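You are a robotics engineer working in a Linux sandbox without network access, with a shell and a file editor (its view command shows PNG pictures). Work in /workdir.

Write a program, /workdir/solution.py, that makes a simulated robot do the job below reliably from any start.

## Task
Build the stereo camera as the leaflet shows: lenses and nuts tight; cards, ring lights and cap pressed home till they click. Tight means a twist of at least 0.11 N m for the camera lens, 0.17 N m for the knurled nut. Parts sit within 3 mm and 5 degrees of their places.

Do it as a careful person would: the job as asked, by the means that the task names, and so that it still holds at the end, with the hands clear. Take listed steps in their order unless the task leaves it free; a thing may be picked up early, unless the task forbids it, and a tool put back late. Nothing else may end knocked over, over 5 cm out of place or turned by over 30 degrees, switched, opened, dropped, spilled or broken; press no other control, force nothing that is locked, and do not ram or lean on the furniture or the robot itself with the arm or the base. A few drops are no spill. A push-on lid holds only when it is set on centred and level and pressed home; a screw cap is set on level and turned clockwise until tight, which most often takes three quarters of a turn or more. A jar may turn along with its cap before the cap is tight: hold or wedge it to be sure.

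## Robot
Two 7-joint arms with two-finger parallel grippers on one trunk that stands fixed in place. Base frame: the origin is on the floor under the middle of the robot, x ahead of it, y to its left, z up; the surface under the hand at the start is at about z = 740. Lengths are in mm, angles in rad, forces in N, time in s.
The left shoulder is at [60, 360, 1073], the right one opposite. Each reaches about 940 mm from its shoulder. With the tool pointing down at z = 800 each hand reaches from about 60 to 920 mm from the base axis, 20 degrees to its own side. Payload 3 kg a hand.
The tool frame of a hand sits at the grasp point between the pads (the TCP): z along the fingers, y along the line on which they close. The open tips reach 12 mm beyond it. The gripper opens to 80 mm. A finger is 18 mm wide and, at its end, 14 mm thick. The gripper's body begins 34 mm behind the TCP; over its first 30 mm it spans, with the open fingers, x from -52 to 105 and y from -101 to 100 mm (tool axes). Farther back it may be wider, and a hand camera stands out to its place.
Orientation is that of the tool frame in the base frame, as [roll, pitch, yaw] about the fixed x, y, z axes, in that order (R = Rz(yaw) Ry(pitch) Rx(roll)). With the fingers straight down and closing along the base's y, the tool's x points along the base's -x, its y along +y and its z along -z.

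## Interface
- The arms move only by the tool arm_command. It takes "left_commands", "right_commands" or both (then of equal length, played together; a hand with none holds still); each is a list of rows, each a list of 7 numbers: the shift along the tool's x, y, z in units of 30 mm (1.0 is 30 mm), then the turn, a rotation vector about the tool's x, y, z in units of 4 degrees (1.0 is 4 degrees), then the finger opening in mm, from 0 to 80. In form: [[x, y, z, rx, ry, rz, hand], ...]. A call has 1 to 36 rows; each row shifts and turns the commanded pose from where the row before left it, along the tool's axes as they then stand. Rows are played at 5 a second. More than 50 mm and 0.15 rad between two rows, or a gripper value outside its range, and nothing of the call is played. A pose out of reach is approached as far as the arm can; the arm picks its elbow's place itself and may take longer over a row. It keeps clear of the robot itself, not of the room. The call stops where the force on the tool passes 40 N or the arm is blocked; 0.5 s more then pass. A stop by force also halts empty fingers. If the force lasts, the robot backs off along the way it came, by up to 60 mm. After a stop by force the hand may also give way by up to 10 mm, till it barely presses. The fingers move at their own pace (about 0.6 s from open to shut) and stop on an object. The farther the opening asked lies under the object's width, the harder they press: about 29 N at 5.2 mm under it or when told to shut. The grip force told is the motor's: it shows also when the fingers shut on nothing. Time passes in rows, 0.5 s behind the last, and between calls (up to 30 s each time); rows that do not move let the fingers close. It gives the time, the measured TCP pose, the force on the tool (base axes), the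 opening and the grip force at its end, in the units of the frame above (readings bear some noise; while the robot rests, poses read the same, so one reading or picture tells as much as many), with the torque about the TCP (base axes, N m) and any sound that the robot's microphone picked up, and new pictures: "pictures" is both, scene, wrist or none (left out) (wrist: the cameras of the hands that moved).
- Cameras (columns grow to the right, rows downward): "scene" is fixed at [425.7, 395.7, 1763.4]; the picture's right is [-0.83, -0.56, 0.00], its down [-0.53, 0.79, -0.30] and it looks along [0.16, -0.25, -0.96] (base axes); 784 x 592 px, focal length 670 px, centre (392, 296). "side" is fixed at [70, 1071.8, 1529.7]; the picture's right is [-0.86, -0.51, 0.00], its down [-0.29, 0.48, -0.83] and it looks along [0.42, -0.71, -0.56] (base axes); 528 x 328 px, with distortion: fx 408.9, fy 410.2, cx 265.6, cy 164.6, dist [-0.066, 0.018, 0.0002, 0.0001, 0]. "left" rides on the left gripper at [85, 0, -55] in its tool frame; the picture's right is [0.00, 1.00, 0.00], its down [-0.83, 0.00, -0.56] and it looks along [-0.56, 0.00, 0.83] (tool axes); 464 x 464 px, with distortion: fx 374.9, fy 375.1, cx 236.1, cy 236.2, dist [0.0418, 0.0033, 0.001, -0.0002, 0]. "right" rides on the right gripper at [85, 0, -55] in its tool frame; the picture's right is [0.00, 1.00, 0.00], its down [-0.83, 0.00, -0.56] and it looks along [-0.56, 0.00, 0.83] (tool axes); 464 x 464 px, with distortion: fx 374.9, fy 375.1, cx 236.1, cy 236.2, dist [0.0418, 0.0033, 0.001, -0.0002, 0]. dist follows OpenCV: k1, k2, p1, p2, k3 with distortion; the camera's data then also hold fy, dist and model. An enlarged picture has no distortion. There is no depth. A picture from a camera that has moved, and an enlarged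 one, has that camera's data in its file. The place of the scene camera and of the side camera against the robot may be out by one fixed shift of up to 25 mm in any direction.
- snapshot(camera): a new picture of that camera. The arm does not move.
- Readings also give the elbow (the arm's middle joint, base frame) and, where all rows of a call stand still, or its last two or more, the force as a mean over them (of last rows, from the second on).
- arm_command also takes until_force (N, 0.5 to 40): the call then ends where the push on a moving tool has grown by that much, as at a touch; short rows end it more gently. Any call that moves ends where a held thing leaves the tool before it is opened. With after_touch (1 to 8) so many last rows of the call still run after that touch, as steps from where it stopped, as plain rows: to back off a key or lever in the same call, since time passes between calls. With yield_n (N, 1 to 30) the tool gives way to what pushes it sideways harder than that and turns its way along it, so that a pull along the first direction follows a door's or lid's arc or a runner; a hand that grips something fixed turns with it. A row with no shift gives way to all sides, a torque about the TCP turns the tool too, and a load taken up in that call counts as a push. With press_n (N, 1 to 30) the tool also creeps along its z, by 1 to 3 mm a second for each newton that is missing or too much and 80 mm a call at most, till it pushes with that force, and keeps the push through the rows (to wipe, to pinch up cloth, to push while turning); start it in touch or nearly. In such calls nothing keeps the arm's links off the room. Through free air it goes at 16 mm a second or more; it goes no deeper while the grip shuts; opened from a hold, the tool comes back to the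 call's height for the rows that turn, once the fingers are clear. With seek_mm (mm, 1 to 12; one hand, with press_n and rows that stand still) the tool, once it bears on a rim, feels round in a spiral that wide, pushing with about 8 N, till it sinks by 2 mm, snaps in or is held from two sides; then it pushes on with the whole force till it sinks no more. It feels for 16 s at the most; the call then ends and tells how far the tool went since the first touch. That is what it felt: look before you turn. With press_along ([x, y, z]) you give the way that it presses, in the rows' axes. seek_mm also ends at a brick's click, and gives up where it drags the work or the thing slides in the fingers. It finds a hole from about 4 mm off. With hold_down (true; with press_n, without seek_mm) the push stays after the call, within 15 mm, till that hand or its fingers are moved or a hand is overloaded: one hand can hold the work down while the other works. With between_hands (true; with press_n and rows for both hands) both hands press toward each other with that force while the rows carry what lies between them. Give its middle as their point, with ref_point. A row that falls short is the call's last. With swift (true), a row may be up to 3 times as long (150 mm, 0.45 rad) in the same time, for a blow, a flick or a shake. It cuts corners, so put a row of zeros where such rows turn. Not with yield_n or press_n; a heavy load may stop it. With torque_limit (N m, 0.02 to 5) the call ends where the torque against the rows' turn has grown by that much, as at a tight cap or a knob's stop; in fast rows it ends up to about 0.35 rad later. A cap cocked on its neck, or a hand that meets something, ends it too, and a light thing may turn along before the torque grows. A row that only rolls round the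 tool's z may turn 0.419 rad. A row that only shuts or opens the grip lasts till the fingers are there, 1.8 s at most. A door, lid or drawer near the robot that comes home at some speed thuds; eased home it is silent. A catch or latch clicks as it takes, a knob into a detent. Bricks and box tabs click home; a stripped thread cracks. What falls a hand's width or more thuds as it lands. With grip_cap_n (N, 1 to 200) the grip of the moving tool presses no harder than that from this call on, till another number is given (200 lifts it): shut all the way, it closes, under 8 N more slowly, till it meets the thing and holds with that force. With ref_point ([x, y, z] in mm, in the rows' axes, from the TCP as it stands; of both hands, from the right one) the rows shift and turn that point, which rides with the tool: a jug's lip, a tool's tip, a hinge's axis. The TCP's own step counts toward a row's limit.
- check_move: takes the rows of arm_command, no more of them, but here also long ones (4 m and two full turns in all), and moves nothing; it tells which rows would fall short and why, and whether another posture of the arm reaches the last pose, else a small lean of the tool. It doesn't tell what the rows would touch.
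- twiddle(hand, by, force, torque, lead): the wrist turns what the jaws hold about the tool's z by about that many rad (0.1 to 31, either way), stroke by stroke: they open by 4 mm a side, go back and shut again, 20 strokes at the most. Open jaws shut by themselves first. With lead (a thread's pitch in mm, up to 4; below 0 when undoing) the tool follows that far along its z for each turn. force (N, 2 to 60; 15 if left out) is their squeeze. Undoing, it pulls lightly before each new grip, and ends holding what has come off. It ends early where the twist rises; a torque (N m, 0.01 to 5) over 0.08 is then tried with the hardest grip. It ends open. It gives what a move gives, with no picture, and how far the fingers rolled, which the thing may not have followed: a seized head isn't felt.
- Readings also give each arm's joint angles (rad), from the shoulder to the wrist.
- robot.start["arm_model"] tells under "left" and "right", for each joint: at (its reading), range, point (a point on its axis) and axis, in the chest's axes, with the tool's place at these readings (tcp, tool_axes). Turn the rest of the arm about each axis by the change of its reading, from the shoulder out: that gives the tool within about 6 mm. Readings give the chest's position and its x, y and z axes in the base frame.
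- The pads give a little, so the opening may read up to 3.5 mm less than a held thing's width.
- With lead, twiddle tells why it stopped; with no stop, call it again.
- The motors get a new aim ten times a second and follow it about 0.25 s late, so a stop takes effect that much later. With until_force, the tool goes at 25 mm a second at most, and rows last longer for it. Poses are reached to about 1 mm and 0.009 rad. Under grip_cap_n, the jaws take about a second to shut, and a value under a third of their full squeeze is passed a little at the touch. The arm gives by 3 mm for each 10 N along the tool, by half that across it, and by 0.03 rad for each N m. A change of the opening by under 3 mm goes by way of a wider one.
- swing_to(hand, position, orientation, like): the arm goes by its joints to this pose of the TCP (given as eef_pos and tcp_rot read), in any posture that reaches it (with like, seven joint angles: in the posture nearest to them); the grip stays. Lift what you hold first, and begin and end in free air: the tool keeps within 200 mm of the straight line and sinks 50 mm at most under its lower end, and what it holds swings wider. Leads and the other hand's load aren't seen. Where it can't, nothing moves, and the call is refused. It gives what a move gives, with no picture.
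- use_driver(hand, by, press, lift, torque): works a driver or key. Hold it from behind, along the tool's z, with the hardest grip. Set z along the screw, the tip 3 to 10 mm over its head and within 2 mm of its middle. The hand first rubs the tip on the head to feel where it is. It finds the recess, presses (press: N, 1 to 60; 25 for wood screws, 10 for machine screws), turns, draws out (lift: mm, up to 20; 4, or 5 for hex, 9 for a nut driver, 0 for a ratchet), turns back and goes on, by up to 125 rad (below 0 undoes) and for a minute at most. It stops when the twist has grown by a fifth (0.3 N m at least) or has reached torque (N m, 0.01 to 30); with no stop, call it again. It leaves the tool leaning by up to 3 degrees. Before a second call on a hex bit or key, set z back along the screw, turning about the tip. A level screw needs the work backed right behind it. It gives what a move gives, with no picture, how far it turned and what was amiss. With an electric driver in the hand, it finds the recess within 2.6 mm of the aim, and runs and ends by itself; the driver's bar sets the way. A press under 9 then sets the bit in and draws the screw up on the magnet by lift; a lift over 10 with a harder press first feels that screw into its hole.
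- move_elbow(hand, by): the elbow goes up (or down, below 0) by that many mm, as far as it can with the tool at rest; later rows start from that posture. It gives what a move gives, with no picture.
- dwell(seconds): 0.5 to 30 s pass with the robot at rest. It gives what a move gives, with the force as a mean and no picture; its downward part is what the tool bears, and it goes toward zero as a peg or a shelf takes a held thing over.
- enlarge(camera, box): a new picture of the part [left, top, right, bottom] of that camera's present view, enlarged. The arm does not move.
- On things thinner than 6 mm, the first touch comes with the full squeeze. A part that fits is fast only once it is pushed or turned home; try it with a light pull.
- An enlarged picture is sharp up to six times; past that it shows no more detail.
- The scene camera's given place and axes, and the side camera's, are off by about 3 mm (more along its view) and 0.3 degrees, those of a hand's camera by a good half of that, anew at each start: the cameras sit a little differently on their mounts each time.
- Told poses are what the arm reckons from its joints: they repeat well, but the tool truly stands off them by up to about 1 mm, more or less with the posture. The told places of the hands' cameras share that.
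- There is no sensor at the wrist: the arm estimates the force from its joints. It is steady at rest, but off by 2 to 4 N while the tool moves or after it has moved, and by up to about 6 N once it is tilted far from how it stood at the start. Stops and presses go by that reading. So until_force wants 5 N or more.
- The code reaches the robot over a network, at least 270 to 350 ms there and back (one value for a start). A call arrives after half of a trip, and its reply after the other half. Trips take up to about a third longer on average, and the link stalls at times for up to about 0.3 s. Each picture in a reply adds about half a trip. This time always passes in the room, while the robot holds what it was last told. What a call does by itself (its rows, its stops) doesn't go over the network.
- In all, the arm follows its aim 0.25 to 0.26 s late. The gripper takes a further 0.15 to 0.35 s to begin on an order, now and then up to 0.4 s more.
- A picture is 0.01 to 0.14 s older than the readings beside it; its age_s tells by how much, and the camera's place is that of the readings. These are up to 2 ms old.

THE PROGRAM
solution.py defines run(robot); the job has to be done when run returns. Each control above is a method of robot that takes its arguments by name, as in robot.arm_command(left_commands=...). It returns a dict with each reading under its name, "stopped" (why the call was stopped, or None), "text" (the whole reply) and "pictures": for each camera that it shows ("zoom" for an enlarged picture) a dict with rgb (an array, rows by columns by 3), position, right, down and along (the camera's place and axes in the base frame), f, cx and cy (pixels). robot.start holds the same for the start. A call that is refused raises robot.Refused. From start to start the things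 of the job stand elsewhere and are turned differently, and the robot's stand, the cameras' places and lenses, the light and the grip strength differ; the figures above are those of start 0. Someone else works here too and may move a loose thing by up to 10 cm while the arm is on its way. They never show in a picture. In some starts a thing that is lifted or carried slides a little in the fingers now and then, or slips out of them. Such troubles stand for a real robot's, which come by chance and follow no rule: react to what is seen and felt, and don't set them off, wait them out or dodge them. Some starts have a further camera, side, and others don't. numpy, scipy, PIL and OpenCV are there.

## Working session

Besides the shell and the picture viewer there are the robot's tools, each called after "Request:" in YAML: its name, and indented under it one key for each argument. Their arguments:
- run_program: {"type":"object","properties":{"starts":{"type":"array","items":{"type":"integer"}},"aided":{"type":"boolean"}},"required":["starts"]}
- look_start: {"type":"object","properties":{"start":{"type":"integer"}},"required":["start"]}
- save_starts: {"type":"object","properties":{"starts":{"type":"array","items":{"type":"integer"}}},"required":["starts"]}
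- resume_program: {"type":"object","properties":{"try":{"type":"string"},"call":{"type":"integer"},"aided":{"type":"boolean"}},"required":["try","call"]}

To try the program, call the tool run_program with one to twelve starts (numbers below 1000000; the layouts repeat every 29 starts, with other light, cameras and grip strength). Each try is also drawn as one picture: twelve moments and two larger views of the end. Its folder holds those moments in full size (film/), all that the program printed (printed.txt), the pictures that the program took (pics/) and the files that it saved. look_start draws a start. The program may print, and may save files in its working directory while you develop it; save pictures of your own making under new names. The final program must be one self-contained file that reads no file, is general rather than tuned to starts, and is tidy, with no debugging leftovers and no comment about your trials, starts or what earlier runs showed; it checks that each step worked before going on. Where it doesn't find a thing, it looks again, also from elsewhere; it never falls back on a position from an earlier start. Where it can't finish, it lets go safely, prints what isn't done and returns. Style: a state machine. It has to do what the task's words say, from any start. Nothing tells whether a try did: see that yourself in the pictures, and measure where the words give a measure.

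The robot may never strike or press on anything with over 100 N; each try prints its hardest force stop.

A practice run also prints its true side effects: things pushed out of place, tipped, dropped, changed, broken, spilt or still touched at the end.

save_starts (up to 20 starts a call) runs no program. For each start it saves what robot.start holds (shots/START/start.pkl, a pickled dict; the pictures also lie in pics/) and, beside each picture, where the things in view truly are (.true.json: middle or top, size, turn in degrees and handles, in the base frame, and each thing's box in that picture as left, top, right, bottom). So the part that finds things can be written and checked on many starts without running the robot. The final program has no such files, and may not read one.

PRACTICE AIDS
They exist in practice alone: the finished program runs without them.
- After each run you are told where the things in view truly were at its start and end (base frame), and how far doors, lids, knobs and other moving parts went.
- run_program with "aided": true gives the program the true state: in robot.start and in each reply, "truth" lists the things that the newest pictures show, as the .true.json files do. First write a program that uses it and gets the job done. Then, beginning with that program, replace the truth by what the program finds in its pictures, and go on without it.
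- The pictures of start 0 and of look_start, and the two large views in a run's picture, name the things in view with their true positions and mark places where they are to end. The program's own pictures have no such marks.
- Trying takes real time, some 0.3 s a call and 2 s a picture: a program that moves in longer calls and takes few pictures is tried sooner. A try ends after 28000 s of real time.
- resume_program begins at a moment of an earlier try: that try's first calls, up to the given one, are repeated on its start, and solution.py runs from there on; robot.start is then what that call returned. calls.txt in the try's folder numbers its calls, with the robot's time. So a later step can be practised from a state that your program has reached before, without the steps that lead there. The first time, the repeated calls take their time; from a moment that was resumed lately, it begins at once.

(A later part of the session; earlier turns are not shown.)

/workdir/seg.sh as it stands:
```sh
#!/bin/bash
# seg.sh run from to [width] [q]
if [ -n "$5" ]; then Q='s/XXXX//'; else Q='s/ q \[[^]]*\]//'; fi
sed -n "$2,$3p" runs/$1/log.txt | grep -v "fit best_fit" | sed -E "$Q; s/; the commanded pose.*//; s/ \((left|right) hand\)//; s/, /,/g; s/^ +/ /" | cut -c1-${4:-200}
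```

```bash
cd /workdir; cat t24.py t12.py; ls runs/039_start143 runs/039_start143/film; cat src/z_debug.py
```

```text
from t12 import *
run=sys.argv[1]; V=views_of(run); ims=[]
for k in map(int,sys.argv[2:]):
    v=V[k]()[0]; im=v.rgb[:,:,::-1].copy(); cv2.putText(im,str(k),(4,18),0,.6,(0,255,255),2); ims.append(im)
while len(ims)%3: ims.append(0*ims[0])
cv2.imwrite('v/a.png',np.vstack([np.hstack(ims[i:i+3]) for i in range(0,len(ims),3)]))
from dev import *
import re, ast, types
def views_of(run):
    out = []
    for v in pickle.load(open('runs/%s/views.pkl' % run, 'rb')):
        def make(v=v):
            view = View(dict(rgb=cv2.imdecode(v[2], 1), f=v[3], cx=v[4][0], cy=v[4][1], position=v[5], right=v[6][:, 0], down=v[6][:, 1], along=v[6][:, 2]), Thing('hand', v[7][:3], tool_axes(v[7]), fingers(v[8], 1)))
            return view, v[7], v[9]
        out.append(make)
    return out
vec = lambda p, l: np.array(ast.literal_eval(re.search(p + r' (\[.*?\])', l).group(1)))
if __name__ == '__main__':
  stats = {}
  for run in sys.argv[1:]:
    V = views_of(run); L = open('runs/%s/log.txt' % run).read().split('\n')
    for i, l in enumerate(L):
        if l.startswith('   plan'): plan = l
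        if 'grip_\': 200' in l: pickz = ast.literal_eval(re.search(r'\} (\[.*?\])', l).group(1))[2]
        if 'fit measure_load' in l and L[i-1].startswith('   look') and 'truth' in l and 'tumble' not in plan:
            view, pose, T = V[int(L[i-1].split()[1])]()
            kind = re.search(r'measure_load (.*?) 1 score', l).group(1)
            at = vec(' at', l) - vec('moved', l); yaw = float(re.search(r'\] (\S+) truth', l).group(1))
            at[2] -= pickz - ast.literal_eval(re.search(r'(\[.*?\])', plan).group(1))[2]
            t = vec('truth', l); foot = float(l.split()[-1])
            arm = types.SimpleNamespace(pose=pose, measured=pose, held=standing(kind, *at[:2], yaw, at[2]), load=None)
            b = types.SimpleNamespace(scene=[from_truth(x) for x in T if x['name'] in NAME and x['centre'] != t.tolist() and x['tilt'] < 3])
            got = []
            def spy(*a, _f=best_fit, **k):
                r = _f(*a, **k); got.append(r[0]); return r
            real, globals()['best_fit'] = best_fit, spy
            import dev; dev.best_fit = spy
            Builder.measure_load(b, arm, view); dev.best_fit = globals()['best_fit'] = real
            p = in_room(arm.load, pose) if arm.load else arm.held
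            stats.setdefault(kind, []).append([got[0], p.position[2] - foot, p.lean])
            if abs(p.position[2] - foot) > 2 or p.lean > 1.5 or abs(at[2] - foot) > 2.5 or got[0] < .35:
                print(run, L[i-1].split()[1], kind, 'score %.2f' % got[0], 'prior dz %.1f' % (at[2] - foot), 'now dz %.1f' % (p.position[2] - foot), 'lean %.1f' % p.lean, re.search(r'tilt \d+', l).group(0), 'moved', (p.position - at).round(1))
  for k, s in stats.items(): s = np.array(s); print(k, len(s), 'score min/med', s[:, 0].min().round(2), np.median(s[:, 0]).round(2), 'dz med/sd', np.median(s[:, 1]).round(2), s[:, 1].std().round(2))
runs/039_start143:
calls.txt
film
film.png
log.txt
pics
printed.txt
solution.py
views.pkl

runs/039_start143/film:
00_0s.png
01_38s.png
02_74s.png
03_112s.png
04_164s.png
05_300s.png
06_423s.png
07_605s.png
08_838s.png
09_1037s.png
10_1216s.png
11_1369s.png


# ===== development hooks =====
import pickle, time, traceback
LOG = open('log.txt', 'w')
CALLS = [0]
TRUTH = {}
NAME = {'camera base': 'base', 'camera cube': 'cube', 'pattern projector': 'projector', 'camera hood': 'hood', 'lens filter': 'filter', 'image card': 'green card', 'power card': 'blue card', 'camera lens': 'lens', 'knurled nut': 'nut', 'ring light': 'ring light', 'projector cap': 'cap'}
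VIEWS = []
def log(*a):
    LOG.write(' '.join(str(np.round(x, 2).tolist()) if isinstance(x, (np.ndarray, float, np.floating)) else str(x) for x in a) + '\n'); LOG.flush()
class Spy:
    def __init__(s, r): s.r = r; s.start = r.start; s.Refused = r.Refused; s.last = r.start
    def __getattr__(s, name):
        def call(**k):
            out = getattr(s.r, name)(**k); CALLS[0] += 1
            if 't' in out: s.last = out
            if out.get('truth'): TRUTH['now'] = out['truth']
            if name == 'arm_command':
                h = 'left' if 'left_commands' in k else 'right'
                log('   .', CALLS[0], out['t'], h[0], len(k[h + '_commands']), {a[:5]: b for a, b in k.items() if 'comm' not in a and a not in ('swift', 'press_along')} or '', out[h + '_eef_pos'], 'F', out[h + '_wrist_force'], 'Tz', out[h + '_wrist_torque'][2], 'w', out[h + '_grip_width'], out[h + '_grip_force'], 'q', np.round(out[h + '_joint angles'], 1).tolist(),
                    [l[:150].replace('the force on the tool changed by as much as was asked', 'force') for l in out['text'].split('\n') if l and not l.startswith(('left_', 'right_', 'chest', 't:', 'left joints', 'right joints'))] or '')
            if name == 'swing_to': log('   swing', CALLS[0], out['t'], k['hand'], out[k['hand'] + '_eef_pos'], out[k['hand'] + '_joint angles'], out['stopped'])
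            if name == 'twiddle': log('   . twiddle', CALLS[0], out['t'], out['fingers rolled'], out['strokes'], out['stopped'], out[k['hand'] + '_eef_pos'])
            if name == 'check_move' and 'would fall short' in out['text']: log('   check', out['text'][:400])
            return out
        return call
def truth_near(thing):
    c = [t for t in TRUTH.get('now', []) if NAME.get(t['name']) == thing.kind]
    if not c: return ''
    t = min(c, key=lambda t: np.linalg.norm(np.array(t['centre']) - thing.middle))
    return 'truth %s yaw %s tilt %s foot %s' % (t['centre'], t['yaw'], t['tilt'], t['foot_top_z'][0])
_fit = fit
def fit(views, group, scene, ways, search=True, focus=None):
    p, a = group[0].position.copy(), group[0].axes.copy()
    r = _fit(views, group, scene, ways, search, focus)
    import sys
    who = sys._getframe(1).f_code.co_name
    if who not in ('confirm', 'calibrate', 'settle'):
        g = group[0]
        log('      fit', who, g.kind, len(group), 'score %.2f n %d' % r, 'moved', g.position - p, Rotation.from_matrix(g.axes @ a.T).as_rotvec(degrees=True), 'at', g.position, round(g.yaw, 1), truth_near(g))
    return r
_identify, _likeliest = identify, likeliest_place
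def identify(guess, *a):
    sure, t = _identify(guess, *a); log('   identify', t.kind, 'sure %.2f' % sure, t.middle, 'lean', round(t.lean), 'guess', guess.middle, truth_near(t)); return sure, t
def likeliest_place(kind, views, *a):
    merit, t = _likeliest(kind, views, *a); log('   likeliest', kind, len(views), 'merit %.2f' % merit, t.middle, truth_near(t)); return merit, t
_look = Arm.look
def look(s):
    v = _look(s); VIEWS.append((CALLS[0], s.side, v.rgb, v.focal, v.centre, v.eye.copy(), v.axes.copy(), s.measured, float(s.reading('grip_width')), TRUTH.get('now')))
    log('   look', len(VIEWS) - 1, s.measured)
    return v
Arm.look = look
def wrap_state(name):
    f = getattr(Builder, name)
    def g(s):
        log('==', name, s.robot.last['t'], len(s.mounted))
        t0 = time.process_time()
        try: r = f(s)
        except Exception as e:
            if 'no way' in str(e): s.setbacks += 4
            log('!!', name, type(e).__name__, e, '' if isinstance(e, Setback) else traceback.format_exc()); raise
        if name == 'choose' and s.move and r.__name__ in ('sight', 'approach'):
            m = s.move; log('   plan', m.arm.side, m.part.kind, 'drag' if m.is_drag else 'resume' if m.is_resumed else 'step' if m.is_step else 'tumble' if m.is_tumble else 'relocate', m.width, m.pick, '->', m.place, 'cost', m.cost, 'cpu', time.process_time() - t0)
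        if name == 'survey': log('   found', [(t.kind[:5] + '?!!'[t.certainty] * (t.certainty != 1), *t.position[:2].round().astype(int).tolist(), round(t.yaw)) for t in s.scene if t not in s.mounted], 'missing', s.missing)
        if name == 'calibrate': log('   mounts', *[np.r_[a.mount[:3], np.degrees(a.mount[3:])] for a in s.arms])
        if s.stale: log('   STALE')
        return r
    g.__name__ = name
    setattr(Builder, name, g)
for n in STATES_TO_LOG: wrap_state(n)
def run(robot):
    b = Builder(Spy(robot))
    try: b.run()
    finally:
        log('end', b.robot.last['t'], len(b.mounted))
        pickle.dump([(v[0], v[1], cv2.imencode('.png', v[2])[1]) + v[3:] for v in VIEWS], open('views.pkl', 'wb'))
```

```bash
cd /workdir; export OMP_NUM_THREADS=1; python t24.py 039_start143 26 31 32 33 34 35; ./seg.sh 039_start143 400 730 210 | grep -v -E "look|STALE|== (survey|calib|choose)"
```

```text
== examine 483.4 7
 . 177 488.4 r 9  [418.5,-569.2,1040.7] F [-0.4,0.5,-0.1] Tz -0.02 w 45.0 0.1 
 . 178 492.1 l 11  [747.6,-11.7,1041.0] F [0.6,0.1,2.1] Tz -0.05 w 61.9 0.1 
 . 180 494.3 l 5  [733.4,39.2,1043.4] F [0.1,0.5,0.6] Tz -0.11 w 61.9 0.0 
 . 182 496.6 l 5  [765.1,104.0,1043.6] F [-0.2,-0.2,2.2] Tz -0.05 w 61.9 0.1 
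 identify hood sure 0.95 [811.33,41.05,782.0] lean 0 guess [810.64,41.1,782.0] 
 plan left hood relocate 21.8 [811.33,41.05,832.18,-33.9,-10.0,0.0] -> [604.0,-104.0,832.18,-3.9,-10.0,0.0] cost 15.32 cpu 0.58
== approach 496.6 7
 . 184 503.6 l 3  [811.5,42.6,921.6] F [-1.7,0.5,1.9] Tz 0.01 w 34.8 0.1 
 fit approach hood 1 score 0.83 n 269 moved [0.02,-0.72,0.0] [-0.0,-0.0,-0.15] at [811.35,40.33,740.0] -79.1 
== grasp 503.6 7
 . 187 506.3 l 5  [810.7,42.3,844.2] F [-1.7,1.1,1.3] Tz 0.02 w 34.8 0.1 
 . 188 507.7 l 3 {'until': 10} [811.4,41.3,832.2] F [-0.7,-0.2,0.4] Tz 0.03 w 34.8 0.1 
 . 189 509.3 l 2 {'grip_': 200} [811.4,41.3,832.4] F [-1.0,-0.1,0.7] Tz 0.01 w 21.6 27.2 
== carry 509.3 7
 . 190 513.6 l 17  [604.3,-104.3,923.3] F [-0.8,2.3,-0.9] Tz -0.06 w 21.6 26.7 
== set_down 513.6 7
 . 192 515.7 l 2  [604.4,-104.1,903.0] F [-0.3,2.2,-1.2] Tz -0.06 w 21.6 26.8 
 . 193 519.1 l 13 {'until': 9} [605.1,-104.8,837.5] F [0.1,1.7,-1.3] Tz 0.01 w 21.6 26.9 
 . 194 521.2 l 7 {'until': 6} [604.3,-103.0,832.5] F [-0.5,1.4,-1.2] Tz -0.17 w 21.6 26.9 ["stopped in row 7: force
== put_down 521.2 7
 . 195 523.9 l 7  [603.9,-103.2,856.7] F [-1.5,0.2,0.2] Tz -0.01 w 29.6 0.0 
 plan right hood step 53.8 [603.77,-103.08,805.0,130.94,0.0,0.0] -> [642.28,117.79,817.54,99.57,0.0,0.0] cost 0.25 cpu 0.21
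== sight 523.9 7
 . 196 527.3 l 11  [418.7,570.8,1036.8] F [-0.3,0.6,0.2] Tz -0.05 w 29.6 0.1 
 . 197 528.5 l 2  [419.7,570.9,1039.2] F [-1.6,0.0,0.7] Tz -0.1 w 29.6 0.1 
 . 198 531.7 r 12  [645.8,117.1,900.2] F [-1.6,-0.8,-0.3] Tz 0.01 w 45.0 0.0 
 . 199 533.0 r 2  [644.3,116.5,900.4] F [-0.5,-0.7,0.1] Tz 0.03 w 45.0 0.1 
 fit locate_assembly base 8 score 0.81 n 821 moved [0.07,-0.38,0.69] [0.0,0.0,0.01] at [643.1,117.82,740.69] -80.4 
== approach 533.0 7
 . 201 535.9 r 5  [603.1,-103.6,895.6] F [-1.1,-0.6,0.7] Tz 0.0 w 67.1 0.0 
 fit approach hood 1 score 0.76 n 229 moved [0.4,0.94,0.0] [0.0,0.0,0.22] at [604.17,-102.14,740.0] -48.8 
== grasp 535.9 7
 . 204 538.4 r 4  [603.7,-102.4,845.1] F [-0.9,0.1,0.9] Tz 0.06 w 67.1 0.1 
 . 205 541.0 r 9 {'until': 10} [603.7,-103.2,805.0] F [-0.1,-0.5,-1.0] Tz 0.08 w 67.1 0.1 
 . 206 542.7 r 2 {'grip_': 200} [603.6,-103.3,805.2] F [-0.8,-1.4,0.0] Tz 0.1 w 53.8 27.1 
== carry 542.7 7
 . 207 546.3 r 14  [642.1,117.9,906.3] F [-1.4,0.3,-1.9] Tz 0.07 w 53.8 27.2 
== set_down 546.3 7
 . 209 548.7 r 2  [643.8,118.9,888.0] F [-1.4,-0.5,-2.4] Tz -0.02 w 53.8 27.2 
 . 210 549.7 r 1  [643.6,118.7,887.5] F [-1.2,-0.2,-2.9] Tz -0.01 w 53.8 27.2 
 . 211 552.4 r 11 {'until': 9} [644.7,118.8,855.6] F [1.1,-0.5,-1.2] Tz 0.04 w 53.8 26.8 ["stopped in row 10: force
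 . 212 554.1 r 22 {'until': 6} [644.0,118.6,855.5] F [-0.5,-0.2,-0.2] Tz 0.07 w 53.8 27.3 ["stopped in row 4: force
 . 213 556.9 r 23 {'until': 12} [645.8,121.6,847.7] F [-0.1,1.1,-0.2] Tz 0.03 w 53.8 27.6 ["stopped in row 10: force
 . 214 574.1 r 3 {'press': 9,'seek_': 3} [640.6,125.9,842.7] F [5.3,-8.8,8.3] Tz -0.03 w 53.8 27.0 ['the right tool went since the first touch: [-5.2,4.2,-5.0]']
!! set_down Setback the hood does not go in 
== recover 574.1 7
 . 215 575.9 l 3  [419.4,570.5,1039.7] F [-0.4,1.2,0.3] Tz -0.14 w 37.7 0.0 
== carry 575.9 7
 . 216 580.0 r 16  [601.5,-99.0,893.4] F [-0.1,-1.1,-2.3] Tz -0.1 w 53.8 27.4 
 . 217 581.2 r 2  [603.8,-100.4,897.3] F [-0.3,-1.2,-2.7] Tz -0.13 w 53.8 27.0 
== set_down 581.2 7
 . 219 583.9 r 2  [604.2,-102.4,875.1] F [0.1,0.2,-2.0] Tz -0.04 w 53.8 26.7 
 . 220 587.3 r 13 {'until': 9} [603.7,-102.0,810.8] F [-1.6,-2.2,-1.6] Tz -0.06 w 53.8 26.6 
 . 221 589.6 r 7 {'until': 6} [605.0,-102.5,805.1] F [-1.5,-0.7,-1.7] Tz 0.0 w 53.8 26.9 ["stopped in row 7: force
== put_down 589.6 7
 . 222 592.7 r 9  [604.9,-102.4,846.6] F [-0.6,-1.3,-1.5] Tz -0.07 w 61.9 0.0 
 . 223 595.9 r 12  [418.4,-568.6,1042.1] F [-0.8,-1.0,-0.4] Tz -0.13 w 61.9 0.0 
 . 224 597.8 l 5  [620.7,479.9,1150.0] F [-1.3,0.5,1.4] Tz -0.07 w 37.7 0.0 
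 . 226 600.3 l 5  [740.0,299.9,1100.2] F [-0.8,1.8,1.5] Tz 0.0 w 37.7 0.0 
 . 228 602.4 l 4  [620.1,180.0,1151.0] F [0.3,-0.5,1.1] Tz -0.25 w 37.7 0.1 
 . 230 605.3 l 8  [419.6,569.5,1040.3] F [-1.0,1.4,1.6] Tz -0.09 w 37.7 0.0 
 . 231 607.3 r 6  [618.6,-338.1,1149.5] F [-1.9,-1.1,-2.5] Tz -0.04 w 61.9 0.1 
 . 233 609.7 r 5  [739.5,-159.8,1099.8] F [-0.4,-0.5,0.2] Tz -0.09 w 61.9 0.1 
 . 235 611.6 r 3  [619.0,-99.9,1149.6] F [-1.5,0.4,-0.5] Tz 0.0 w 61.9 0.1 
 found [('base',639,114,-80),('ring ',708,-315,0),('ring ',744,-127,0),('filte',577,-225,0),('filte',518,150,0),('cap',511,68,0),('nut',537,353,0),('nut',849,346,0),('hood',604,-101,-49),('leafl',931,2,6),('hol
 mounts [0.94,1.14,-1.86,-0.09,-0.04,-0.05] [-0.0,-1.43,2.01,0.0,0.03,0.02]
 plan right hood step 53.8 [603.7,-101.43,807.19,131.33,18.0,0.0] -> [639.48,114.01,819.88,-79.84,18.0,0.0] cost 3.9 cpu 0.2
== sight 611.6 7
 . 237 616.0 r 6  [640.2,112.8,898.3] F [-2.3,-1.4,0.8] Tz -0.06 w 61.9 0.0 
 fit locate_assembly base 8 score 0.64 n 1007 moved [-0.01,0.14,0.82] [0.0,0.0,0.01] at [639.35,114.76,740.82] -79.8 
== approach 616.0 7
 . 239 620.8 r 15  [604.8,-102.1,897.1] F [-1.4,0.0,1.0] Tz 0.05 w 66.8 0.2 
 fit approach hood 1 score 0.66 n 262 moved [0.83,-0.91,0.0] [0.0,0.0,0.03] at [604.53,-102.34,740.0] -48.6 
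== grasp 620.8 7
 . 242 623.3 r 4  [603.4,-101.4,843.7] F [-1.5,-0.6,1.6] Tz 0.15 w 66.8 0.0 
 . 243 625.9 r 9 {'until': 10} [605.5,-103.6,806.2] F [-0.4,0.5,0.9] Tz 0.07 w 66.8 0.1 
 . 244 627.5 r 2 {'grip_': 200} [605.5,-103.6,806.4] F [-0.6,0.8,1.0] Tz 0.0 w 53.8 27.2 
== carry 627.5 7
 . 245 635.2 r 34  [640.1,113.8,906.5] F [-0.7,-0.1,-1.2] Tz -0.04 w 53.8 27.5 
== set_down 635.2 7
 . 247 637.5 r 2  [640.3,115.4,888.4] F [-0.4,-0.6,-1.1] Tz -0.01 w 53.8 26.8 
 . 248 638.5 r 1  [640.1,115.0,887.6] F [-0.2,-0.7,-1.5] Tz -0.05 w 53.8 27.4 
 . 249 641.6 r 11 {'until': 9} [641.0,115.7,850.2] F [-1.0,-0.9,-1.1] Tz -0.04 w 53.8 26.7 ["stopped in row 11: force
 . 250 643.1 r 19 {'until': 6} [640.7,115.2,850.1] F [-0.7,-1.4,0.2] Tz -0.03 w 53.8 26.6 ["stopped in row 4: force
 . 251 645.2 r 20 {'until': 12} [641.2,115.3,850.0] F [-0.5,-1.5,0.0] Tz 0.01 w 53.8 26.7 ["stopped in row 6: force
 . 252 662.6 r 3 {'press': 9,'seek_': 3} [640.1,121.9,846.5] F [-2.3,-1.3,5.4] Tz 0.08 w 53.8 27.1 ['the right tool went since the first touch: [-1.1,6.2,-3.2]']
!! set_down Setback the hood does not go in 
== recover 662.6 7
 . 253 664.3 l 3  [419.0,569.9,1040.3] F [-0.9,0.7,-0.2] Tz 0.03 w 45.5 0.1 
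== carry 664.3 7
 . 254 672.1 r 35  [603.6,-103.1,895.2] F [-1.4,0.3,-1.6] Tz 0.05 w 53.8 27.3 
 . 255 673.4 r 2  [603.6,-103.3,897.5] F [-1.3,0.3,-1.3] Tz -0.03 w 53.8 26.9 
== set_down 673.4 7
 . 257 675.9 r 2  [604.7,-102.6,876.8] F [-1.2,1.8,0.5] Tz 0.06 w 53.8 27.0 
 . 258 679.3 r 13 {'until': 9} [604.8,-103.7,813.3] F [-0.8,0.9,0.3] Tz 0.07 w 53.8 26.6 
 . 259 681.7 r 7 {'until': 6} [604.9,-102.4,806.7] F [-1.4,-0.1,0.0] Tz 0.18 w 53.8 26.9 ["stopped in row 7: force
== put_down 681.7 7
 . 260 684.7 r 9  [605.0,-103.3,848.5] F [-1.4,0.3,1.3] Tz -0.02 w 61.9 0.0 
 . 261 688.1 r 12  [418.6,-571.6,1036.5] F [-0.6,-0.5,0.8] Tz 0.05 w 61.9 0.1 
 . 262 689.3 r 2  [419.8,-571.1,1038.9] F [-0.3,0.1,-0.2] Tz -0.06 w 61.9 0.1 
 . 263 691.2 l 5  [620.1,480.2,1148.8] F [0.0,0.9,0.2] Tz 0.01 w 45.5 0.1 
 . 265 693.6 l 5  [739.8,300.9,1099.5] F [-0.6,0.8,1.5] Tz -0.07 w 45.5 0.0 
 . 267 695.6 l 4  [620.2,180.5,1149.7] F [-0.4,0.6,1.6] Tz -0.01 w 45.5 0.1 
 . 269 698.5 l 8  [419.3,570.0,1039.8] F [-0.3,0.7,1.0] Tz -0.09 w 45.5 0.1 
 . 270 700.7 r 6  [620.0,-341.7,1151.4] F [-0.7,-0.7,-0.3] Tz -0.1 w 61.9 0.1 
 . 272 703.0 r 5  [740.6,-160.9,1100.8] F [-1.5,0.0,0.2] Tz 0.06 w 61.9 0.0 
 . 274 705.1 r 3  [621.1,-100.8,1151.5] F [-0.5,-1.3,-1.0] Tz -0.06 w 61.9 0.1 
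 found [('base',639,114,-80),('ring ',708,-315,0),('ring ',744,-127,0),('filte',577,-225,0),('filte',518,150,0),('cap',511,68,0),('nut',537,353,0),('nut',849,346,0),('hood',604,-102,-48),('leafl',931,2,6),('hol
 mounts [0.94,1.14,-1.86,-0.09,-0.04,-0.05] [-0.0,-1.43,2.01,0.0,0.03,0.02]
 plan left hood step 53.8 [604.45,-102.01,807.19,-48.44,18.0,0.0] -> [639.03,114.09,820.02,100.13,18.0,0.0] cost 4.37 cpu 0.19
== sight 705.1 7
 . 276 710.6 r 9  [419.4,-571.0,1038.8] F [-1.0,-1.0,-1.1] Tz -0.06 w 61.9 0.1 
 . 277 713.4 l 9  [639.3,115.0,899.4] F [-1.7,1.1,0.4] Tz -0.04 w 45.5 0.1 
 fit locate_assembly base 8 score 0.77 n 1002 moved [0.01,-0.08,0.22] [0.0,0.0,0.0] at [639.79,113.55,740.22] -79.9 
== approach 713.4 7
 . 279 717.4 l 11  [605.0,-101.3,895.9] F [-0.8,2.2,0.8] Tz 0.0 w 66.6 0.0 
 fit approach hood 1 score 0.83 n 289 moved [-0.86,-0.26,0.0] [0.0,0.0,-0.22] at [603.6,-102.26,740.0] -48.7 
== grasp 717.4 7
 . 282 719.9 l 4  [605.2,-103.5,844.0] F [-0.2,0.0,2.3] Tz 0.09 w 66.6 0.0 
 . 283 722.6 l 9 {'until': 10} [603.8,-100.8,806.6] F [0.3,0.3,1.8] Tz -0.01 w 66.6 0.0 
 . 284 724.1 l 2 {'grip_': 200} [603.9,-100.9,806.9] F [-0.3,0.9,1.1] Tz 0.02 w 53.8 27.4 
== carry 724.1 7
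 . 285 730.2 l 26  [638.7,114.1,907.7] F [-0.5,1.4,-1.8] Tz 0.0 w 53.8 27.4 
== set_down 730.2 7
 . 287 732.7 l 2  [640.6,113.7,888.6] F [-0.6,0.7,-1.6] Tz 0.12 w 53.8 27.3 
 . 288 733.7 l 1  [640.6,113.5,888.9] F [-0.9,1.2,-1.5] Tz 0.13 w 53.8 27.2 
 . 289 736.9 l 11 {'until': 9} [643.4,116.2,847.8] F [-2.1,1.4,0.2] Tz 0.07 w 53.8 27.3 ["stopped in row 11: force
 . 290 738.4 l 17 {'until': 6} [643.8,116.1,847.8] F [-1.8,1.1,-1.7] Tz 0.12 w 53.8 27.0 ["stopped in row 4: force
 . 291 740.3 l 18 {'until': 12} [644.0,116.0,847.4] F [-0.5,1.7,0.4] Tz 0.06 w 53.8 27.3 ["stopped in row 5: force
 . 292 754.7 l 3 {'press': 9,'seek_': 3} [643.7,117.2,841.4] F [-0.7,0.4,1.0] Tz 0.08 w 53.8 27.0 ['the left tool went since the first touch: [-0.4,1.3,-6.0]','stopped in row 3: it sank and bears again,or is he
!! set_down Setback the hood does not go in 
== recover 754.7 7
== carry 754.7 7
 . 293 761.3 l 29  [603.7,-102.2,899.0] F [0.5,1.2,0.7] Tz 0.04 w 53.8 26.8 
== set_down 761.3 7
 . 295 763.9 l 2  [603.6,-101.2,877.5] F [-0.4,1.6,0.2] Tz -0.09 w 53.8 26.7 
 . 296 767.3 l 13 {'until': 9} [604.0,-101.3,813.8] F [1.0,1.2,-0.5] Tz 0.12 w 53.8 26.9 
 . 297 769.8 l 7 {'until': 6} [603.8,-100.8,806.9] F [0.7,0.6,-0.8] Tz 0.11 w 53.8 26.8 ["stopped in row 7: force
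== put_down 769.8 7
 . 298 772.6 l 9  [603.7,-101.4,847.5] F [0.1,1.4,1.5] Tz 0.04 w 61.9 0.1 
 . 299 776.0 l 12  [617.8,479.4,1148.5] F [-0.3,0.5,1.6] Tz -0.09 w 61.9 0.2 
 . 301 778.3 l 5  [740.0,299.5,1099.8] F [-0.1,1.1,-0.3] Tz -0.12 w 61.9 0.1 
 . 303 780.6 l 4  [619.4,179.8,1150.4] F [-0.5,0.7,1.2] Tz -0.08 w 61.9 0.0 
 . 305 783.7 l 8  [419.4,569.1,1037.9] F [-0.1,0.6,2.2] Tz -0.03 w 61.9 0.0 
 . 306 785.9 r 6  [620.6,-341.2,1150.7] F [-2.1,-0.6,-2.2] Tz 0.02 w 61.9 0.1 
 . 308 788.2 r 5  [740.9,-159.7,1101.7] F [-0.9,0.5,0.1] Tz 0.01 w 61.9 0.0 
 . 310 790.0 r 3  [621.1,-101.0,1152.1] F [-1.7,-0.6,-1.4] Tz -0.02 w 61.9 0.1 
 found [('base',642,108,-79),('ring ',708,-315,0),('ring ',744,-127,0),('filte',577,-225,0),('filte',518,150,0),('cap',511,68,0),('nut',537,353,0),('nut',849,346,0),('hood',603,-101,-49),('leafl',931,2,6),('hol
 mounts [0.94,1.14,-1.86,-0.09,-0.04,-0.05] [-0.0,-1.43,2.01,0.0,0.03,0.02]
 plan left hood step 53.8 [603.39,-101.37,805.0,-48.74,0.0,0.0] -> [641.7,108.01,817.22,-79.16,0.0,0.0] cost 6.16 cpu 0.2
== sight 790.0 7
 . 312 795.7 r 9  [420.0,-569.1,1037.5] F [-0.4,-0.4,0.5] Tz -0.02 w 61.9 0.0 
 . 313 798.5 l 9  [642.2,107.4,901.9] F [-0.7,0.2,1.3] Tz -0.11 w 61.9 0.0 
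 fit locate_assembly base 8 score 0.61 n 859 moved [-0.05,0.12,0.41] [0.0,0.0,0.0] at [642.69,107.07,740.41] -79.3 
== approach 798.5 7
 . 315 801.3 l 5  [602.6,-102.4,895.6] F [0.2,1.1,-0.7] Tz 0.05 w 66.8 0.0 
 fit approach hood 1 score 0.83 n 224 moved [0.3,-0.99,0.0] [0.0,0.0,-0.18] at [603.69,-102.35,740.0] -48.9 
== grasp 801.3 7
 . 318 803.9 l 4  [604.3,-102.9,845.1] F [-1.5,1.5,2.0] Tz -0.09 w 66.8 0.0 
 . 319 806.5 l 9 {'until': 10} [604.2,-102.6,805.7] F [-0.7,0.5,1.0] Tz 0.07 w 66.8 0.1 
 . 320 808.3 l 2 {'grip_': 200} [604.2,-102.7,806.0] F [-0.6,1.4,0.8] Tz 0.07 w 53.8 26.7 
== carry 808.3 7
 . 321 812.1 l 14  [642.2,107.7,906.9] F [0.1,1.6,-1.2] Tz -0.03 w 53.8 26.6 
== set_down 812.1 7
 . 323 814.5 l 2  [644.2,106.8,889.4] F [-1.2,-0.6,0.6] Tz -0.1 w 53.8 27.0 
 . 324 815.6 l 1  [644.0,106.7,888.9] F [-0.9,0.1,-0.4] Tz -0.05 w 53.8 26.8 
 . 325 818.6 l 11 {'until': 9} [644.0,106.6,836.7] F [-1.1,2.0,-1.3] Tz 0.23 w 53.8 26.7 
 . 326 822.0 l 13 {'until': 6} [643.8,107.2,818.0] F [-1.0,1.0,0.1] Tz 0.08 w 53.8 26.7 ["stopped in row 13: force
== fasten 822.0 7
== inspect 822.0 7
 . 327 825.0 l 9  [642.0,107.1,912.7] F [-1.4,1.5,-0.5] Tz -0.01 w 61.9 0.1 
 fit inspect hood 1 score 0.82 n 228 moved [0.56,0.11,0.81] [0.0,0.0,0.0] at [643.25,107.18,753.22] -79.3 
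== tick_off 825.0 7
 plan left nut step 24.2 [848.81,345.54,757.23,-50.0,-26.0,0.0] -> [616.62,244.62,774.64,-41.27,-26.0,0.0] cost 8.44 cpu 0.29
```

View /workdir/v/a.png

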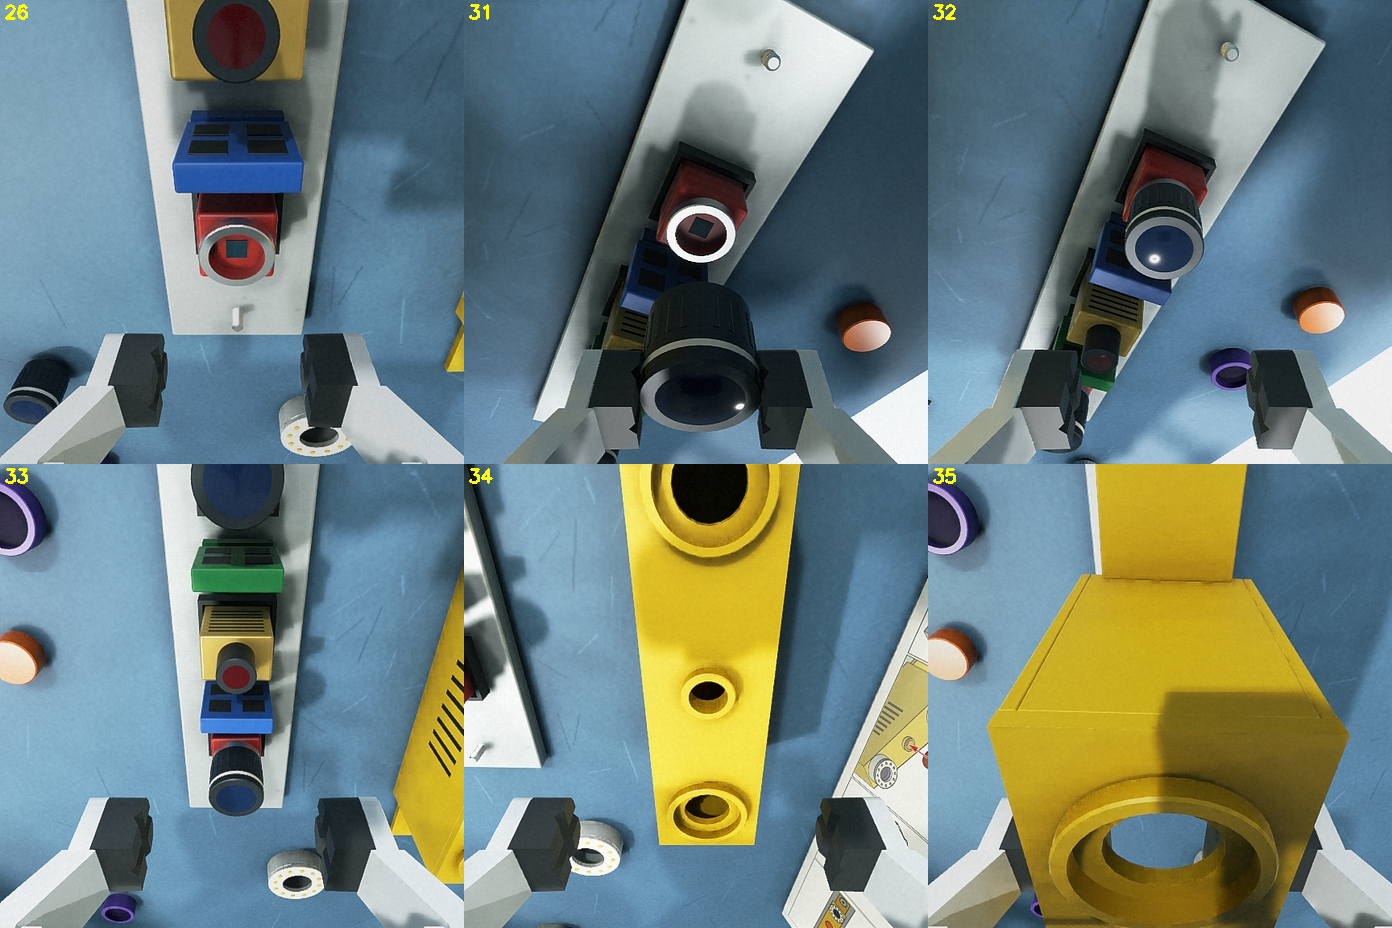

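```bash
cd /workdir; export OMP_NUM_THREADS=1; grep -n -E "look|^== (carry|sight)|measure_load" runs/039_start143/log.txt | sed -n '/^3[3-9][0-9]:\|^[4-7][0-9][0-9]:/p' | grep -A1 -E "== (carry|sight)" | grep -v "^--" | cut -c1-150; grep -n "best_fit hood" runs/039_start143/log.txt | cut -c1-200
```

```text
332:== carry 419.4 7
334:   look 35 [643.4, 118.0, 905.7, -80.31, 0.11, -0.02]
353:== carry 449.0 7
356:   look 36 [801.9, 97.2, 896.1, -78.58, 0.57, -0.21]
420:== carry 509.3 7
422:   look 47 [604.3, -104.3, 923.3, -3.47, -9.91, 0.32]
435:== sight 523.9 7
440:   look 48 [644.3, 116.5, 900.4, 99.21, 0.11, -0.49]
452:== carry 542.7 7
454:   look 50 [642.1, 117.9, 906.3, 99.5, 0.23, -0.26]
474:== carry 575.9 7
477:   look 51 [603.8, -100.4, 897.3, 131.42, -0.52, 0.61]
523:== sight 611.6 7
525:   look 58 [640.2, 112.8, 898.3, -80.08, 17.82, 0.2]
537:== carry 627.5 7
539:   look 60 [640.1, 113.8, 906.5, -79.49, 17.99, 0.3]
559:== carry 664.3 7
562:   look 61 [603.6, -103.3, 897.5, 130.9, 17.76, 0.36]
609:== sight 705.1 7
612:   look 68 [639.3, 115.0, 899.4, 100.24, 17.88, 0.02]
624:== carry 724.1 7
626:   look 70 [638.7, 114.1, 907.7, 99.93, 17.99, -0.09]
645:== carry 754.7 7
647:   look 71 [603.7, -102.2, 899.0, -48.69, 18.22, 0.03]
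692:== sight 790.0 7
695:   look 78 [642.2, 107.4, 901.9, -79.39, -0.11, 0.21]
707:== carry 808.3 7
709:   look 80 [642.2, 107.7, 906.9, -78.82, -0.11, 0.03]
768:== carry 858.1 8
770:   look 90 [615.0, 245.5, 865.7, -41.31, -25.5, 0.19]
335:      fit best_fit hood 1 score 0.15 n 62 moved [0.19, 0.06, 0.01] [-0.0, -0.0, -0.23] at [643.54, 118.18, 840.91] 99.5 
336:      fit best_fit hood 1 score 0.18 n 64 moved [0.05, -0.09, 0.05] [-0.67, -0.11, -0.11] at [643.4, 118.04, 840.95] 99.6 
337:      fit best_fit hood 1 score 0.17 n 60 moved [0.22, 0.66, 4.68] [0.73, 0.12, -0.03] at [643.58, 118.78, 839.58] 99.7 
338:      fit best_fit hood 1 score 0.11 n 65 moved [0.17, -1.03, 4.8] [-1.55, -0.26, -0.0] at [643.53, 117.09, 839.7] 99.7 
339:      fit best_fit hood 1 score 0.09 n 96 moved [-0.03, 0.14, -1.03] [-0.04, -0.01, 0.03] at [643.32, 118.26, 824.87] 99.7 
340:      fit best_fit hood 1 score 0.13 n 102 moved [-0.36, 3.09, -0.11] [4.3, 0.73, -0.08] at [643.0, 121.21, 825.79] 99.6 
341:      fit best_fit hood 1 score 0.05 n 110 moved [-0.0, 0.16, 1.24] [0.42, 0.07, 0.01] at [643.35, 118.28, 818.14] 99.7 
342:      fit best_fit hood 1 score 0.06 n 110 moved [-0.06, 0.1, 1.35] [0.48, 0.08, 0.02] at [643.29, 118.22, 818.25] 99.7 
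357:      fit best_fit hood 1 score 0.08 n 62 moved [-0.12, -0.03, -0.03] [-0.01, -0.0, -0.01] at [801.42, 97.76, 831.27] 101.4 
358:      fit best_fit hood 1 score 0.11 n 62 moved [-0.08, -0.35, -0.11] [-0.44, -0.09, 0.01] at [801.47, 97.44, 831.19] 101.4 
359:      fit best_fit hood 1 score 0.08 n 69 moved [0.09, 0.03, 0.98] [0.01, 0.0, 0.08] at [801.63, 97.82, 826.29] 101.5 
360:      fit best_fit hood 1 score 0.08 n 71 moved [1.04, -3.61, -0.62] [-5.01, -0.99, 0.0] at [802.58, 94.17, 824.69] 101.4 
361:      fit best_fit hood 1 score 0.06 n 86 moved [0.2, -0.67, 0.84] [-0.93, -0.18, 0.06] at [801.74, 97.12, 817.14] 101.5 
362:      fit best_fit hood 1 score 0.05 n 94 moved [0.67, -3.15, -0.29] [-4.34, -0.85, 0.01] at [802.22, 94.64, 816.02] 101.4 
363:      fit best_fit hood 1 score 0.03 n 113 moved [0.0, -0.31, -0.33] [-0.42, -0.08, 0.03] at [801.55, 97.48, 806.97] 101.4 
364:      fit best_fit hood 1 score 0.02 n 118 moved [0.43, -2.03, -0.43] [-2.88, -0.57, -0.02] at [801.97, 95.76, 806.87] 101.4 
365:      fit best_fit hood 1 score 0.11 n 83 moved [0.26, -0.47, 0.34] [-0.4, -0.08, -0.03] at [805.67, 77.64, 834.62] 101.4 
366:      fit best_fit hood 1 score 0.07 n 65 moved [0.16, -0.44, -0.63] [-1.29, -0.25, -0.08] at [803.66, 87.39, 831.37] 101.3 
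367:      fit best_fit hood 1 score 0.17 n 58 moved [-0.23, -0.73, 0.14] [-0.84, -0.16, -0.0] at [799.37, 107.0, 832.35] 101.4 
368:      fit best_fit hood 1 score 0.00 n 0 moved [-0.14, 0.72, 2.09] [2.94, 0.58, -0.0] at [797.55, 118.12, 836.76] 101.4 
423:      fit best_fit hood 1 score 0.89 n 141 moved [0.44, -0.29, 0.3] [-0.01, -0.19, 0.03] at [604.63, -104.07, 831.2] -48.4 
424:      fit best_fit hood 1 score 0.93 n 141 moved [0.49, -0.33, 0.44] [-0.04, -0.52, 0.01] at [604.68, -104.12, 831.34] -48.5 
425:      fit best_fit hood 1 score 0.93 n 140 moved [0.48, -0.31, 6.42] [-0.04, -0.54, 0.01] at [604.67, -104.1, 831.32] -48.5 
426:      fit best_fit hood 1 score 0.93 n 140 moved [0.5, -0.32, 6.42] [-0.04, -0.54, 0.01] at [604.69, -104.1, 831.32] -48.5 
455:      fit best_fit hood 1 score 0.78 n 48 moved [-0.15, -0.18, -0.18] [0.11, 0.02, -0.1] at [642.29, 117.51, 840.92] -80.6 
456:      fit best_fit hood 1 score 0.94 n 50 moved [-0.08, -0.6, -0.03] [0.51, 0.09, -0.1] at [642.36, 117.09, 841.07] -80.6 
457:      fit best_fit hood 1 score 0.86 n 51 moved [0.17, -1.73, 3.3] [-2.26, -0.38, -0.02] at [642.61, 115.96, 838.4] -80.5 
458:      fit best_fit hood 1 score 0.86 n 51 moved [0.31, -2.54, 2.85] [-2.82, -0.47, -0.02] at [642.75, 115.16, 837.95] -80.5 
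459:      fit best_fit hood 1 score 0.27 n 83 moved [-0.18, 0.2, -0.3] [0.32, 0.05, -0.1] at [642.25, 117.89, 825.8] -80.6 
460:      fit best_fit hood 1 score 0.28 n 82 moved [-0.16, 0.21, -0.17] [0.35, 0.06, -0.08] at [642.28, 117.9, 825.94] -80.6 
461:      fit best_fit hood 1 score 0.17 n 104 moved [0.34, -2.57, 3.06] [-2.81, -0.47, -0.05] at [642.78, 115.13, 820.16] -80.6 
462:      fit best_fit hood 1 score 0.17 n 108 moved [0.57, -4.05, 2.27] [-3.83, -0.64, -0.06] at [643.01, 113.65, 819.37] -80.6 
478:      fit best_fit hood 1 score 0.15 n 49 moved [0.14, 0.2, -0.03] [0.01, 0.01, 0.17] at [603.28, -100.77, 832.04] -48.5 
479:      fit best_fit hood 1 score 0.80 n 44 moved [3.31, -3.95, 1.13] [-4.95, -4.33, -0.06] at [606.45, -104.92, 833.19] -48.8 
480:      fit best_fit hood 1 score 1.00 n 44 moved [3.35, -4.09, 7.58] [-4.91, -4.29, -0.07] at [606.49, -105.06, 833.64] -48.8 
481:      fit best_fit hood 1 score 0.40 n 51 moved [4.53, -5.26, 1.94] [-6.96, -6.08, -0.03] at [607.67, -106.23, 828.01] -48.7 
482:      fit best_fit hood 1 score 0.14 n 77 moved [1.13, -1.54, 1.9] [-1.85, -1.62, -0.12] at [604.27, -102.5, 818.97] -48.8 
483:      fit best_fit hood 1 score 0.19 n 91 moved [6.89, -7.88, 2.78] [-11.58, -10.12, 0.01] at [610.03, -108.85, 819.85] -48.7 
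484:      fit best_fit hood 1 score 0.02 n 102 moved [0.26, -0.46, 0.81] [-0.54, -0.46, -0.02] at [603.4, -101.43, 808.88] -48.7 
485:      fit best_fit hood 1 score 0.06 n 134 moved [5.3, -6.13, 2.09] [-8.76, -7.66, -0.02] at [608.44, -107.1, 810.16] -48.7 
486:      fit best_fit hood 1 score 0.07 n 73 moved [0.45, -0.4, -0.14] [-0.13, -0.11, 0.03] at [590.32, -86.19, 835.12] -48.7 
487:      fit best_fit hood 1 score 0.19 n 54 moved [1.99, -2.15, 1.17] [-2.52, -2.21, 0.05] at [598.42, -95.43, 834.04] -48.6 
488:      fit best_fit hood 1 score 0.98 n 43 moved [-0.82, 0.65, -0.39] [0.19, 0.17, -0.08] at [609.03, -108.0, 832.48] -48.8 
489:      fit best_fit hood 1 score 0.79 n 42 moved [-3.47, 3.5, -4.43] [4.34, 3.78, -0.18] at [612.94, -112.65, 830.83] -48.9 
540:      fit best_fit hood 1 score 0.86 n 73 moved [-0.25, -0.54, -0.03] [0.04, 0.01, 0.07] at [640.2, 113.32, 840.07] 100.6 
541:      fit best_fit hood 1 score 0.88 n 74 moved [-0.18, -0.92, -0.07] [0.11, 0.02, 0.07] at [640.27, 112.94, 840.03] 100.6 
542:      fit best_fit hood 1 score 0.90 n 72 moved [-0.5, 1.17, 4.18] [1.73, 0.31, 0.1] at [639.95, 115.02, 838.28] 100.6 
543:      fit best_fit hood 1 score 0.83 n 70 moved [-0.67, 2.32, 3.31] [2.55, 0.46, 0.11] at [639.78, 116.18, 837.41] 100.6 
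544:      fit best_fit hood 1 score 0.60 n 82 moved [-1.04, 5.04, 8.42] [5.07, 0.92, 0.15] at [639.41, 118.89, 833.52] 100.7 
545:      fit best_fit hood 1 score 0.64 n 82 moved [-1.28, 6.13, 8.13] [5.85, 1.06, 0.14] at [639.17, 119.99, 833.24] 100.7 
546:      fit best_fit hood 1 score 0.10 n 123 moved [0.14, -1.37, -2.07] [-1.13, -0.2, 0.08] at [640.58, 112.49, 814.03] 100.6 
547:      fit best_fit hood 1 score 0.13 n 122 moved [0.36, -2.64, -1.26] [-2.4, -0.43, 0.08] at [640.81, 111.21, 814.84] 100.6 
563:      fit best_fit hood 1 score 0.29 n 73 moved [0.23, 0.28, -0.17] [0.06, 0.05, 0.14] at [603.27, -102.49, 830.91] -48.9 
564:      fit best_fit hood 1 score 0.88 n 88 moved [-4.54, 4.55, -0.5] [3.67, 3.22, -0.19] at [598.51, -98.22, 830.58] -49.2 
565:      fit best_fit hood 1 score 0.64 n 85 moved [-1.28, 0.92, 1.44] [0.87, 0.76, -0.23] at [601.76, -101.86, 826.52] -49.3 
566:      fit best_fit hood 1 score 0.67 n 84 moved [-1.49, 1.14, 1.13] [1.03, 0.91, -0.25] at [601.56, -101.64, 826.21] -49.3 
567:      fit best_fit hood 1 score 0.56 n 84 moved [0.76, -1.31, 5.55] [-1.21, -1.06, -0.23] at [603.81, -104.09, 821.63] -49.3 
568:      fit best_fit hood 1 score 0.51 n 79 moved [1.99, -2.73, 4.05] [-2.87, -2.52, -0.21] at [605.04, -105.5, 820.12] -49.2 
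569:      fit best_fit hood 1 score 0.21 n 92 moved [3.59, -4.41, 7.51] [-3.96, -3.48, -0.17] at [606.64, -107.19, 814.59] -49.2 
570:      fit best_fit hood 1 score 0.43 n 105 moved [5.01, -6.22, 6.77] [-5.0, -4.38, -0.21] at [608.06, -108.99, 813.85] -49.3 
571:      fit best_fit hood 1 score 0.89 n 90 moved [6.05, -7.4, 0.03] [-6.98, -6.13, -0.2] at [595.56, -94.8, 834.59] -49.2 
572:      fit best_fit hood 1 score 0.88 n 90 moved [1.1, -1.84, -0.19] [-1.96, -1.73, -0.2] at [597.29, -96.82, 831.82] -49.2 
573:      fit best_fit hood 1 score 0.62 n 78 moved [-7.41, 7.87, -4.64] [6.98, 6.14, -0.13] at [602.5, -102.71, 827.13] -49.2 
574:      fit best_fit hood 1 score 0.20 n 59 moved [-1.3, 1.28, -1.76] [3.73, 3.28, -0.08] at [615.33, -116.93, 832.33] -49.1 
627:      fit best_fit hood 1 score 0.89 n 84 moved [-0.72, 0.27, 0.13] [-0.14, -0.02, -0.17] at [638.07, 114.4, 840.93] 99.8 
628:      fit best_fit hood 1 score 0.89 n 82 moved [-0.67, -0.1, -0.01] [-0.58, -0.1, -0.16] at [638.12, 114.03, 840.79] 99.8 
629:      fit best_fit hood 1 score 0.88 n 82 moved [-0.3, -1.6, 4.63] [-1.76, -0.31, -0.24] at [638.5, 112.53, 839.43] 99.7 
630:      fit best_fit hood 1 score 0.87 n 79 moved [-0.16, -2.18, 4.21] [-2.22, -0.39, -0.27] at [638.64, 111.94, 839.01] 99.7 
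631:      fit best_fit hood 1 score 0.66 n 91 moved [0.27, -3.9, 10.9] [-3.93, -0.68, -0.32] at [639.07, 110.23, 836.7] 99.6 
632:      fit best_fit hood 1 score 0.54 n 89 moved [0.92, -7.6, 7.69] [-6.61, -1.16, -0.31] at [639.72, 106.52, 833.49] 99.6 
633:      fit best_fit hood 1 score 0.10 n 131 moved [-0.04, 0.9, -2.78] [-0.16, -0.03, 0.09] at [638.76, 115.03, 814.02] 100.0 
634:      fit best_fit hood 1 score 0.12 n 134 moved [-0.64, 3.32, -2.72] [1.6, 0.28, -0.04] at [638.16, 117.45, 814.08] 99.9 
648:      fit best_fit hood 1 score 0.24 n 79 moved [0.56, -0.25, 0.18] [0.08, 0.07, -0.26] at [604.88, -102.08, 832.28] -49.1 
649:      fit best_fit hood 1 score 0.41 n 78 moved [-0.93, 0.83, 0.32] [1.51, 1.33, -0.11] at [603.39, -101.0, 832.42] -49.0 
650:      fit best_fit hood 1 score 0.40 n 76 moved [-1.97, 2.27, 4.01] [3.2, 2.81, -0.12] at [602.35, -99.57, 830.11] -49.0 
651:      fit best_fit hood 1 score 0.33 n 85 moved [-2.29, 2.48, 4.06] [3.55, 3.12, -0.03] at [602.03, -99.36, 830.16] -48.9 
652:      fit best_fit hood 1 score 0.14 n 99 moved [-1.16, 1.24, 0.93] [1.92, 1.69, 0.05] at [603.16, -100.6, 818.03] -48.8 
653:      fit best_fit hood 1 score 0.21 n 90 moved [-5.23, 6.65, 3.59] [9.32, 8.19, -0.09] at [599.09, -95.19, 820.69] -49.0 
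654:      fit best_fit hood 1 score 0.08 n 109 moved [-1.5, 0.89, 0.31] [2.1, 1.87, 0.36] at [602.81, -100.94, 808.41] -48.5 
655:      fit best_fit hood 1 score 0.10 n 104 moved [-3.37, 3.13, 1.66] [4.1, 3.64, 0.3] at [600.94, -98.7, 809.76] -48.6 
656:      fit best_fit hood 1 score 0.22 n 104 moved [0.02, -0.55, -0.4] [1.64, 1.44, 0.12] at [618.0, -117.9, 835.01] -48.7 
657:      fit best_fit hood 1 score 0.25 n 97 moved [-0.74, 1.35, 1.37] [2.27, 1.98, -0.21] at [610.49, -108.34, 834.31] -49.1 
658:      fit best_fit hood 1 score 1.00 n 70 moved [-0.16, -2.01, -0.21] [-0.89, -0.79, 0.48] at [597.24, -95.99, 832.69] -48.4 
659:      fit best_fit hood 1 score 0.70 n 73 moved [3.86, -6.31, -4.23] [-5.5, -4.87, 0.58] at [594.51, -92.62, 831.11] -48.3 
710:      fit best_fit hood 1 score 0.94 n 62 moved [-0.61, 0.07, 0.37] [0.18, 0.03, 0.11] at [641.66, 107.65, 841.27] -78.7 
711:      fit best_fit hood 1 score 0.90 n 61 moved [-0.83, 1.3, 0.33] [0.85, 0.16, 0.1] at [641.44, 108.88, 841.23] -78.7 
712:      fit best_fit hood 1 score 0.88 n 59 moved [-0.77, 1.17, 6.15] [0.91, 0.18, 0.12] at [641.49, 108.75, 841.05] -78.7 
713:      fit best_fit hood 1 score 0.88 n 60 moved [-0.84, 1.72, 5.91] [1.22, 0.24, 0.16] at [641.43, 109.3, 840.81] -78.7 
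714:      fit best_fit hood 1 score 0.19 n 108 moved [-0.83, 3.08, 1.11] [5.12, 0.99, 0.15] at [641.43, 110.66, 827.01] -78.7 
715:      fit best_fit hood 1 score 0.22 n 102 moved [-1.6, 8.42, 4.29] [11.75, 2.25, 0.02] at [640.66, 115.99, 830.19] -78.8 
716:      fit best_fit hood 1 score 0.11 n 124 moved [-0.54, 2.53, 1.5] [3.82, 0.73, 0.03] at [641.72, 110.11, 818.4] -78.8 
717:      fit best_fit hood 1 score 0.11 n 153 moved [-0.92, 5.57, 0.48] [8.65, 1.65, -0.07] at [641.34, 113.15, 817.38] -78.9 
```

```bash
cd /workdir; export OMP_NUM_THREADS=1; python t24.py 039_start143 35 50 80 48 58 68 78 36 51
```

```text
(no output)
```

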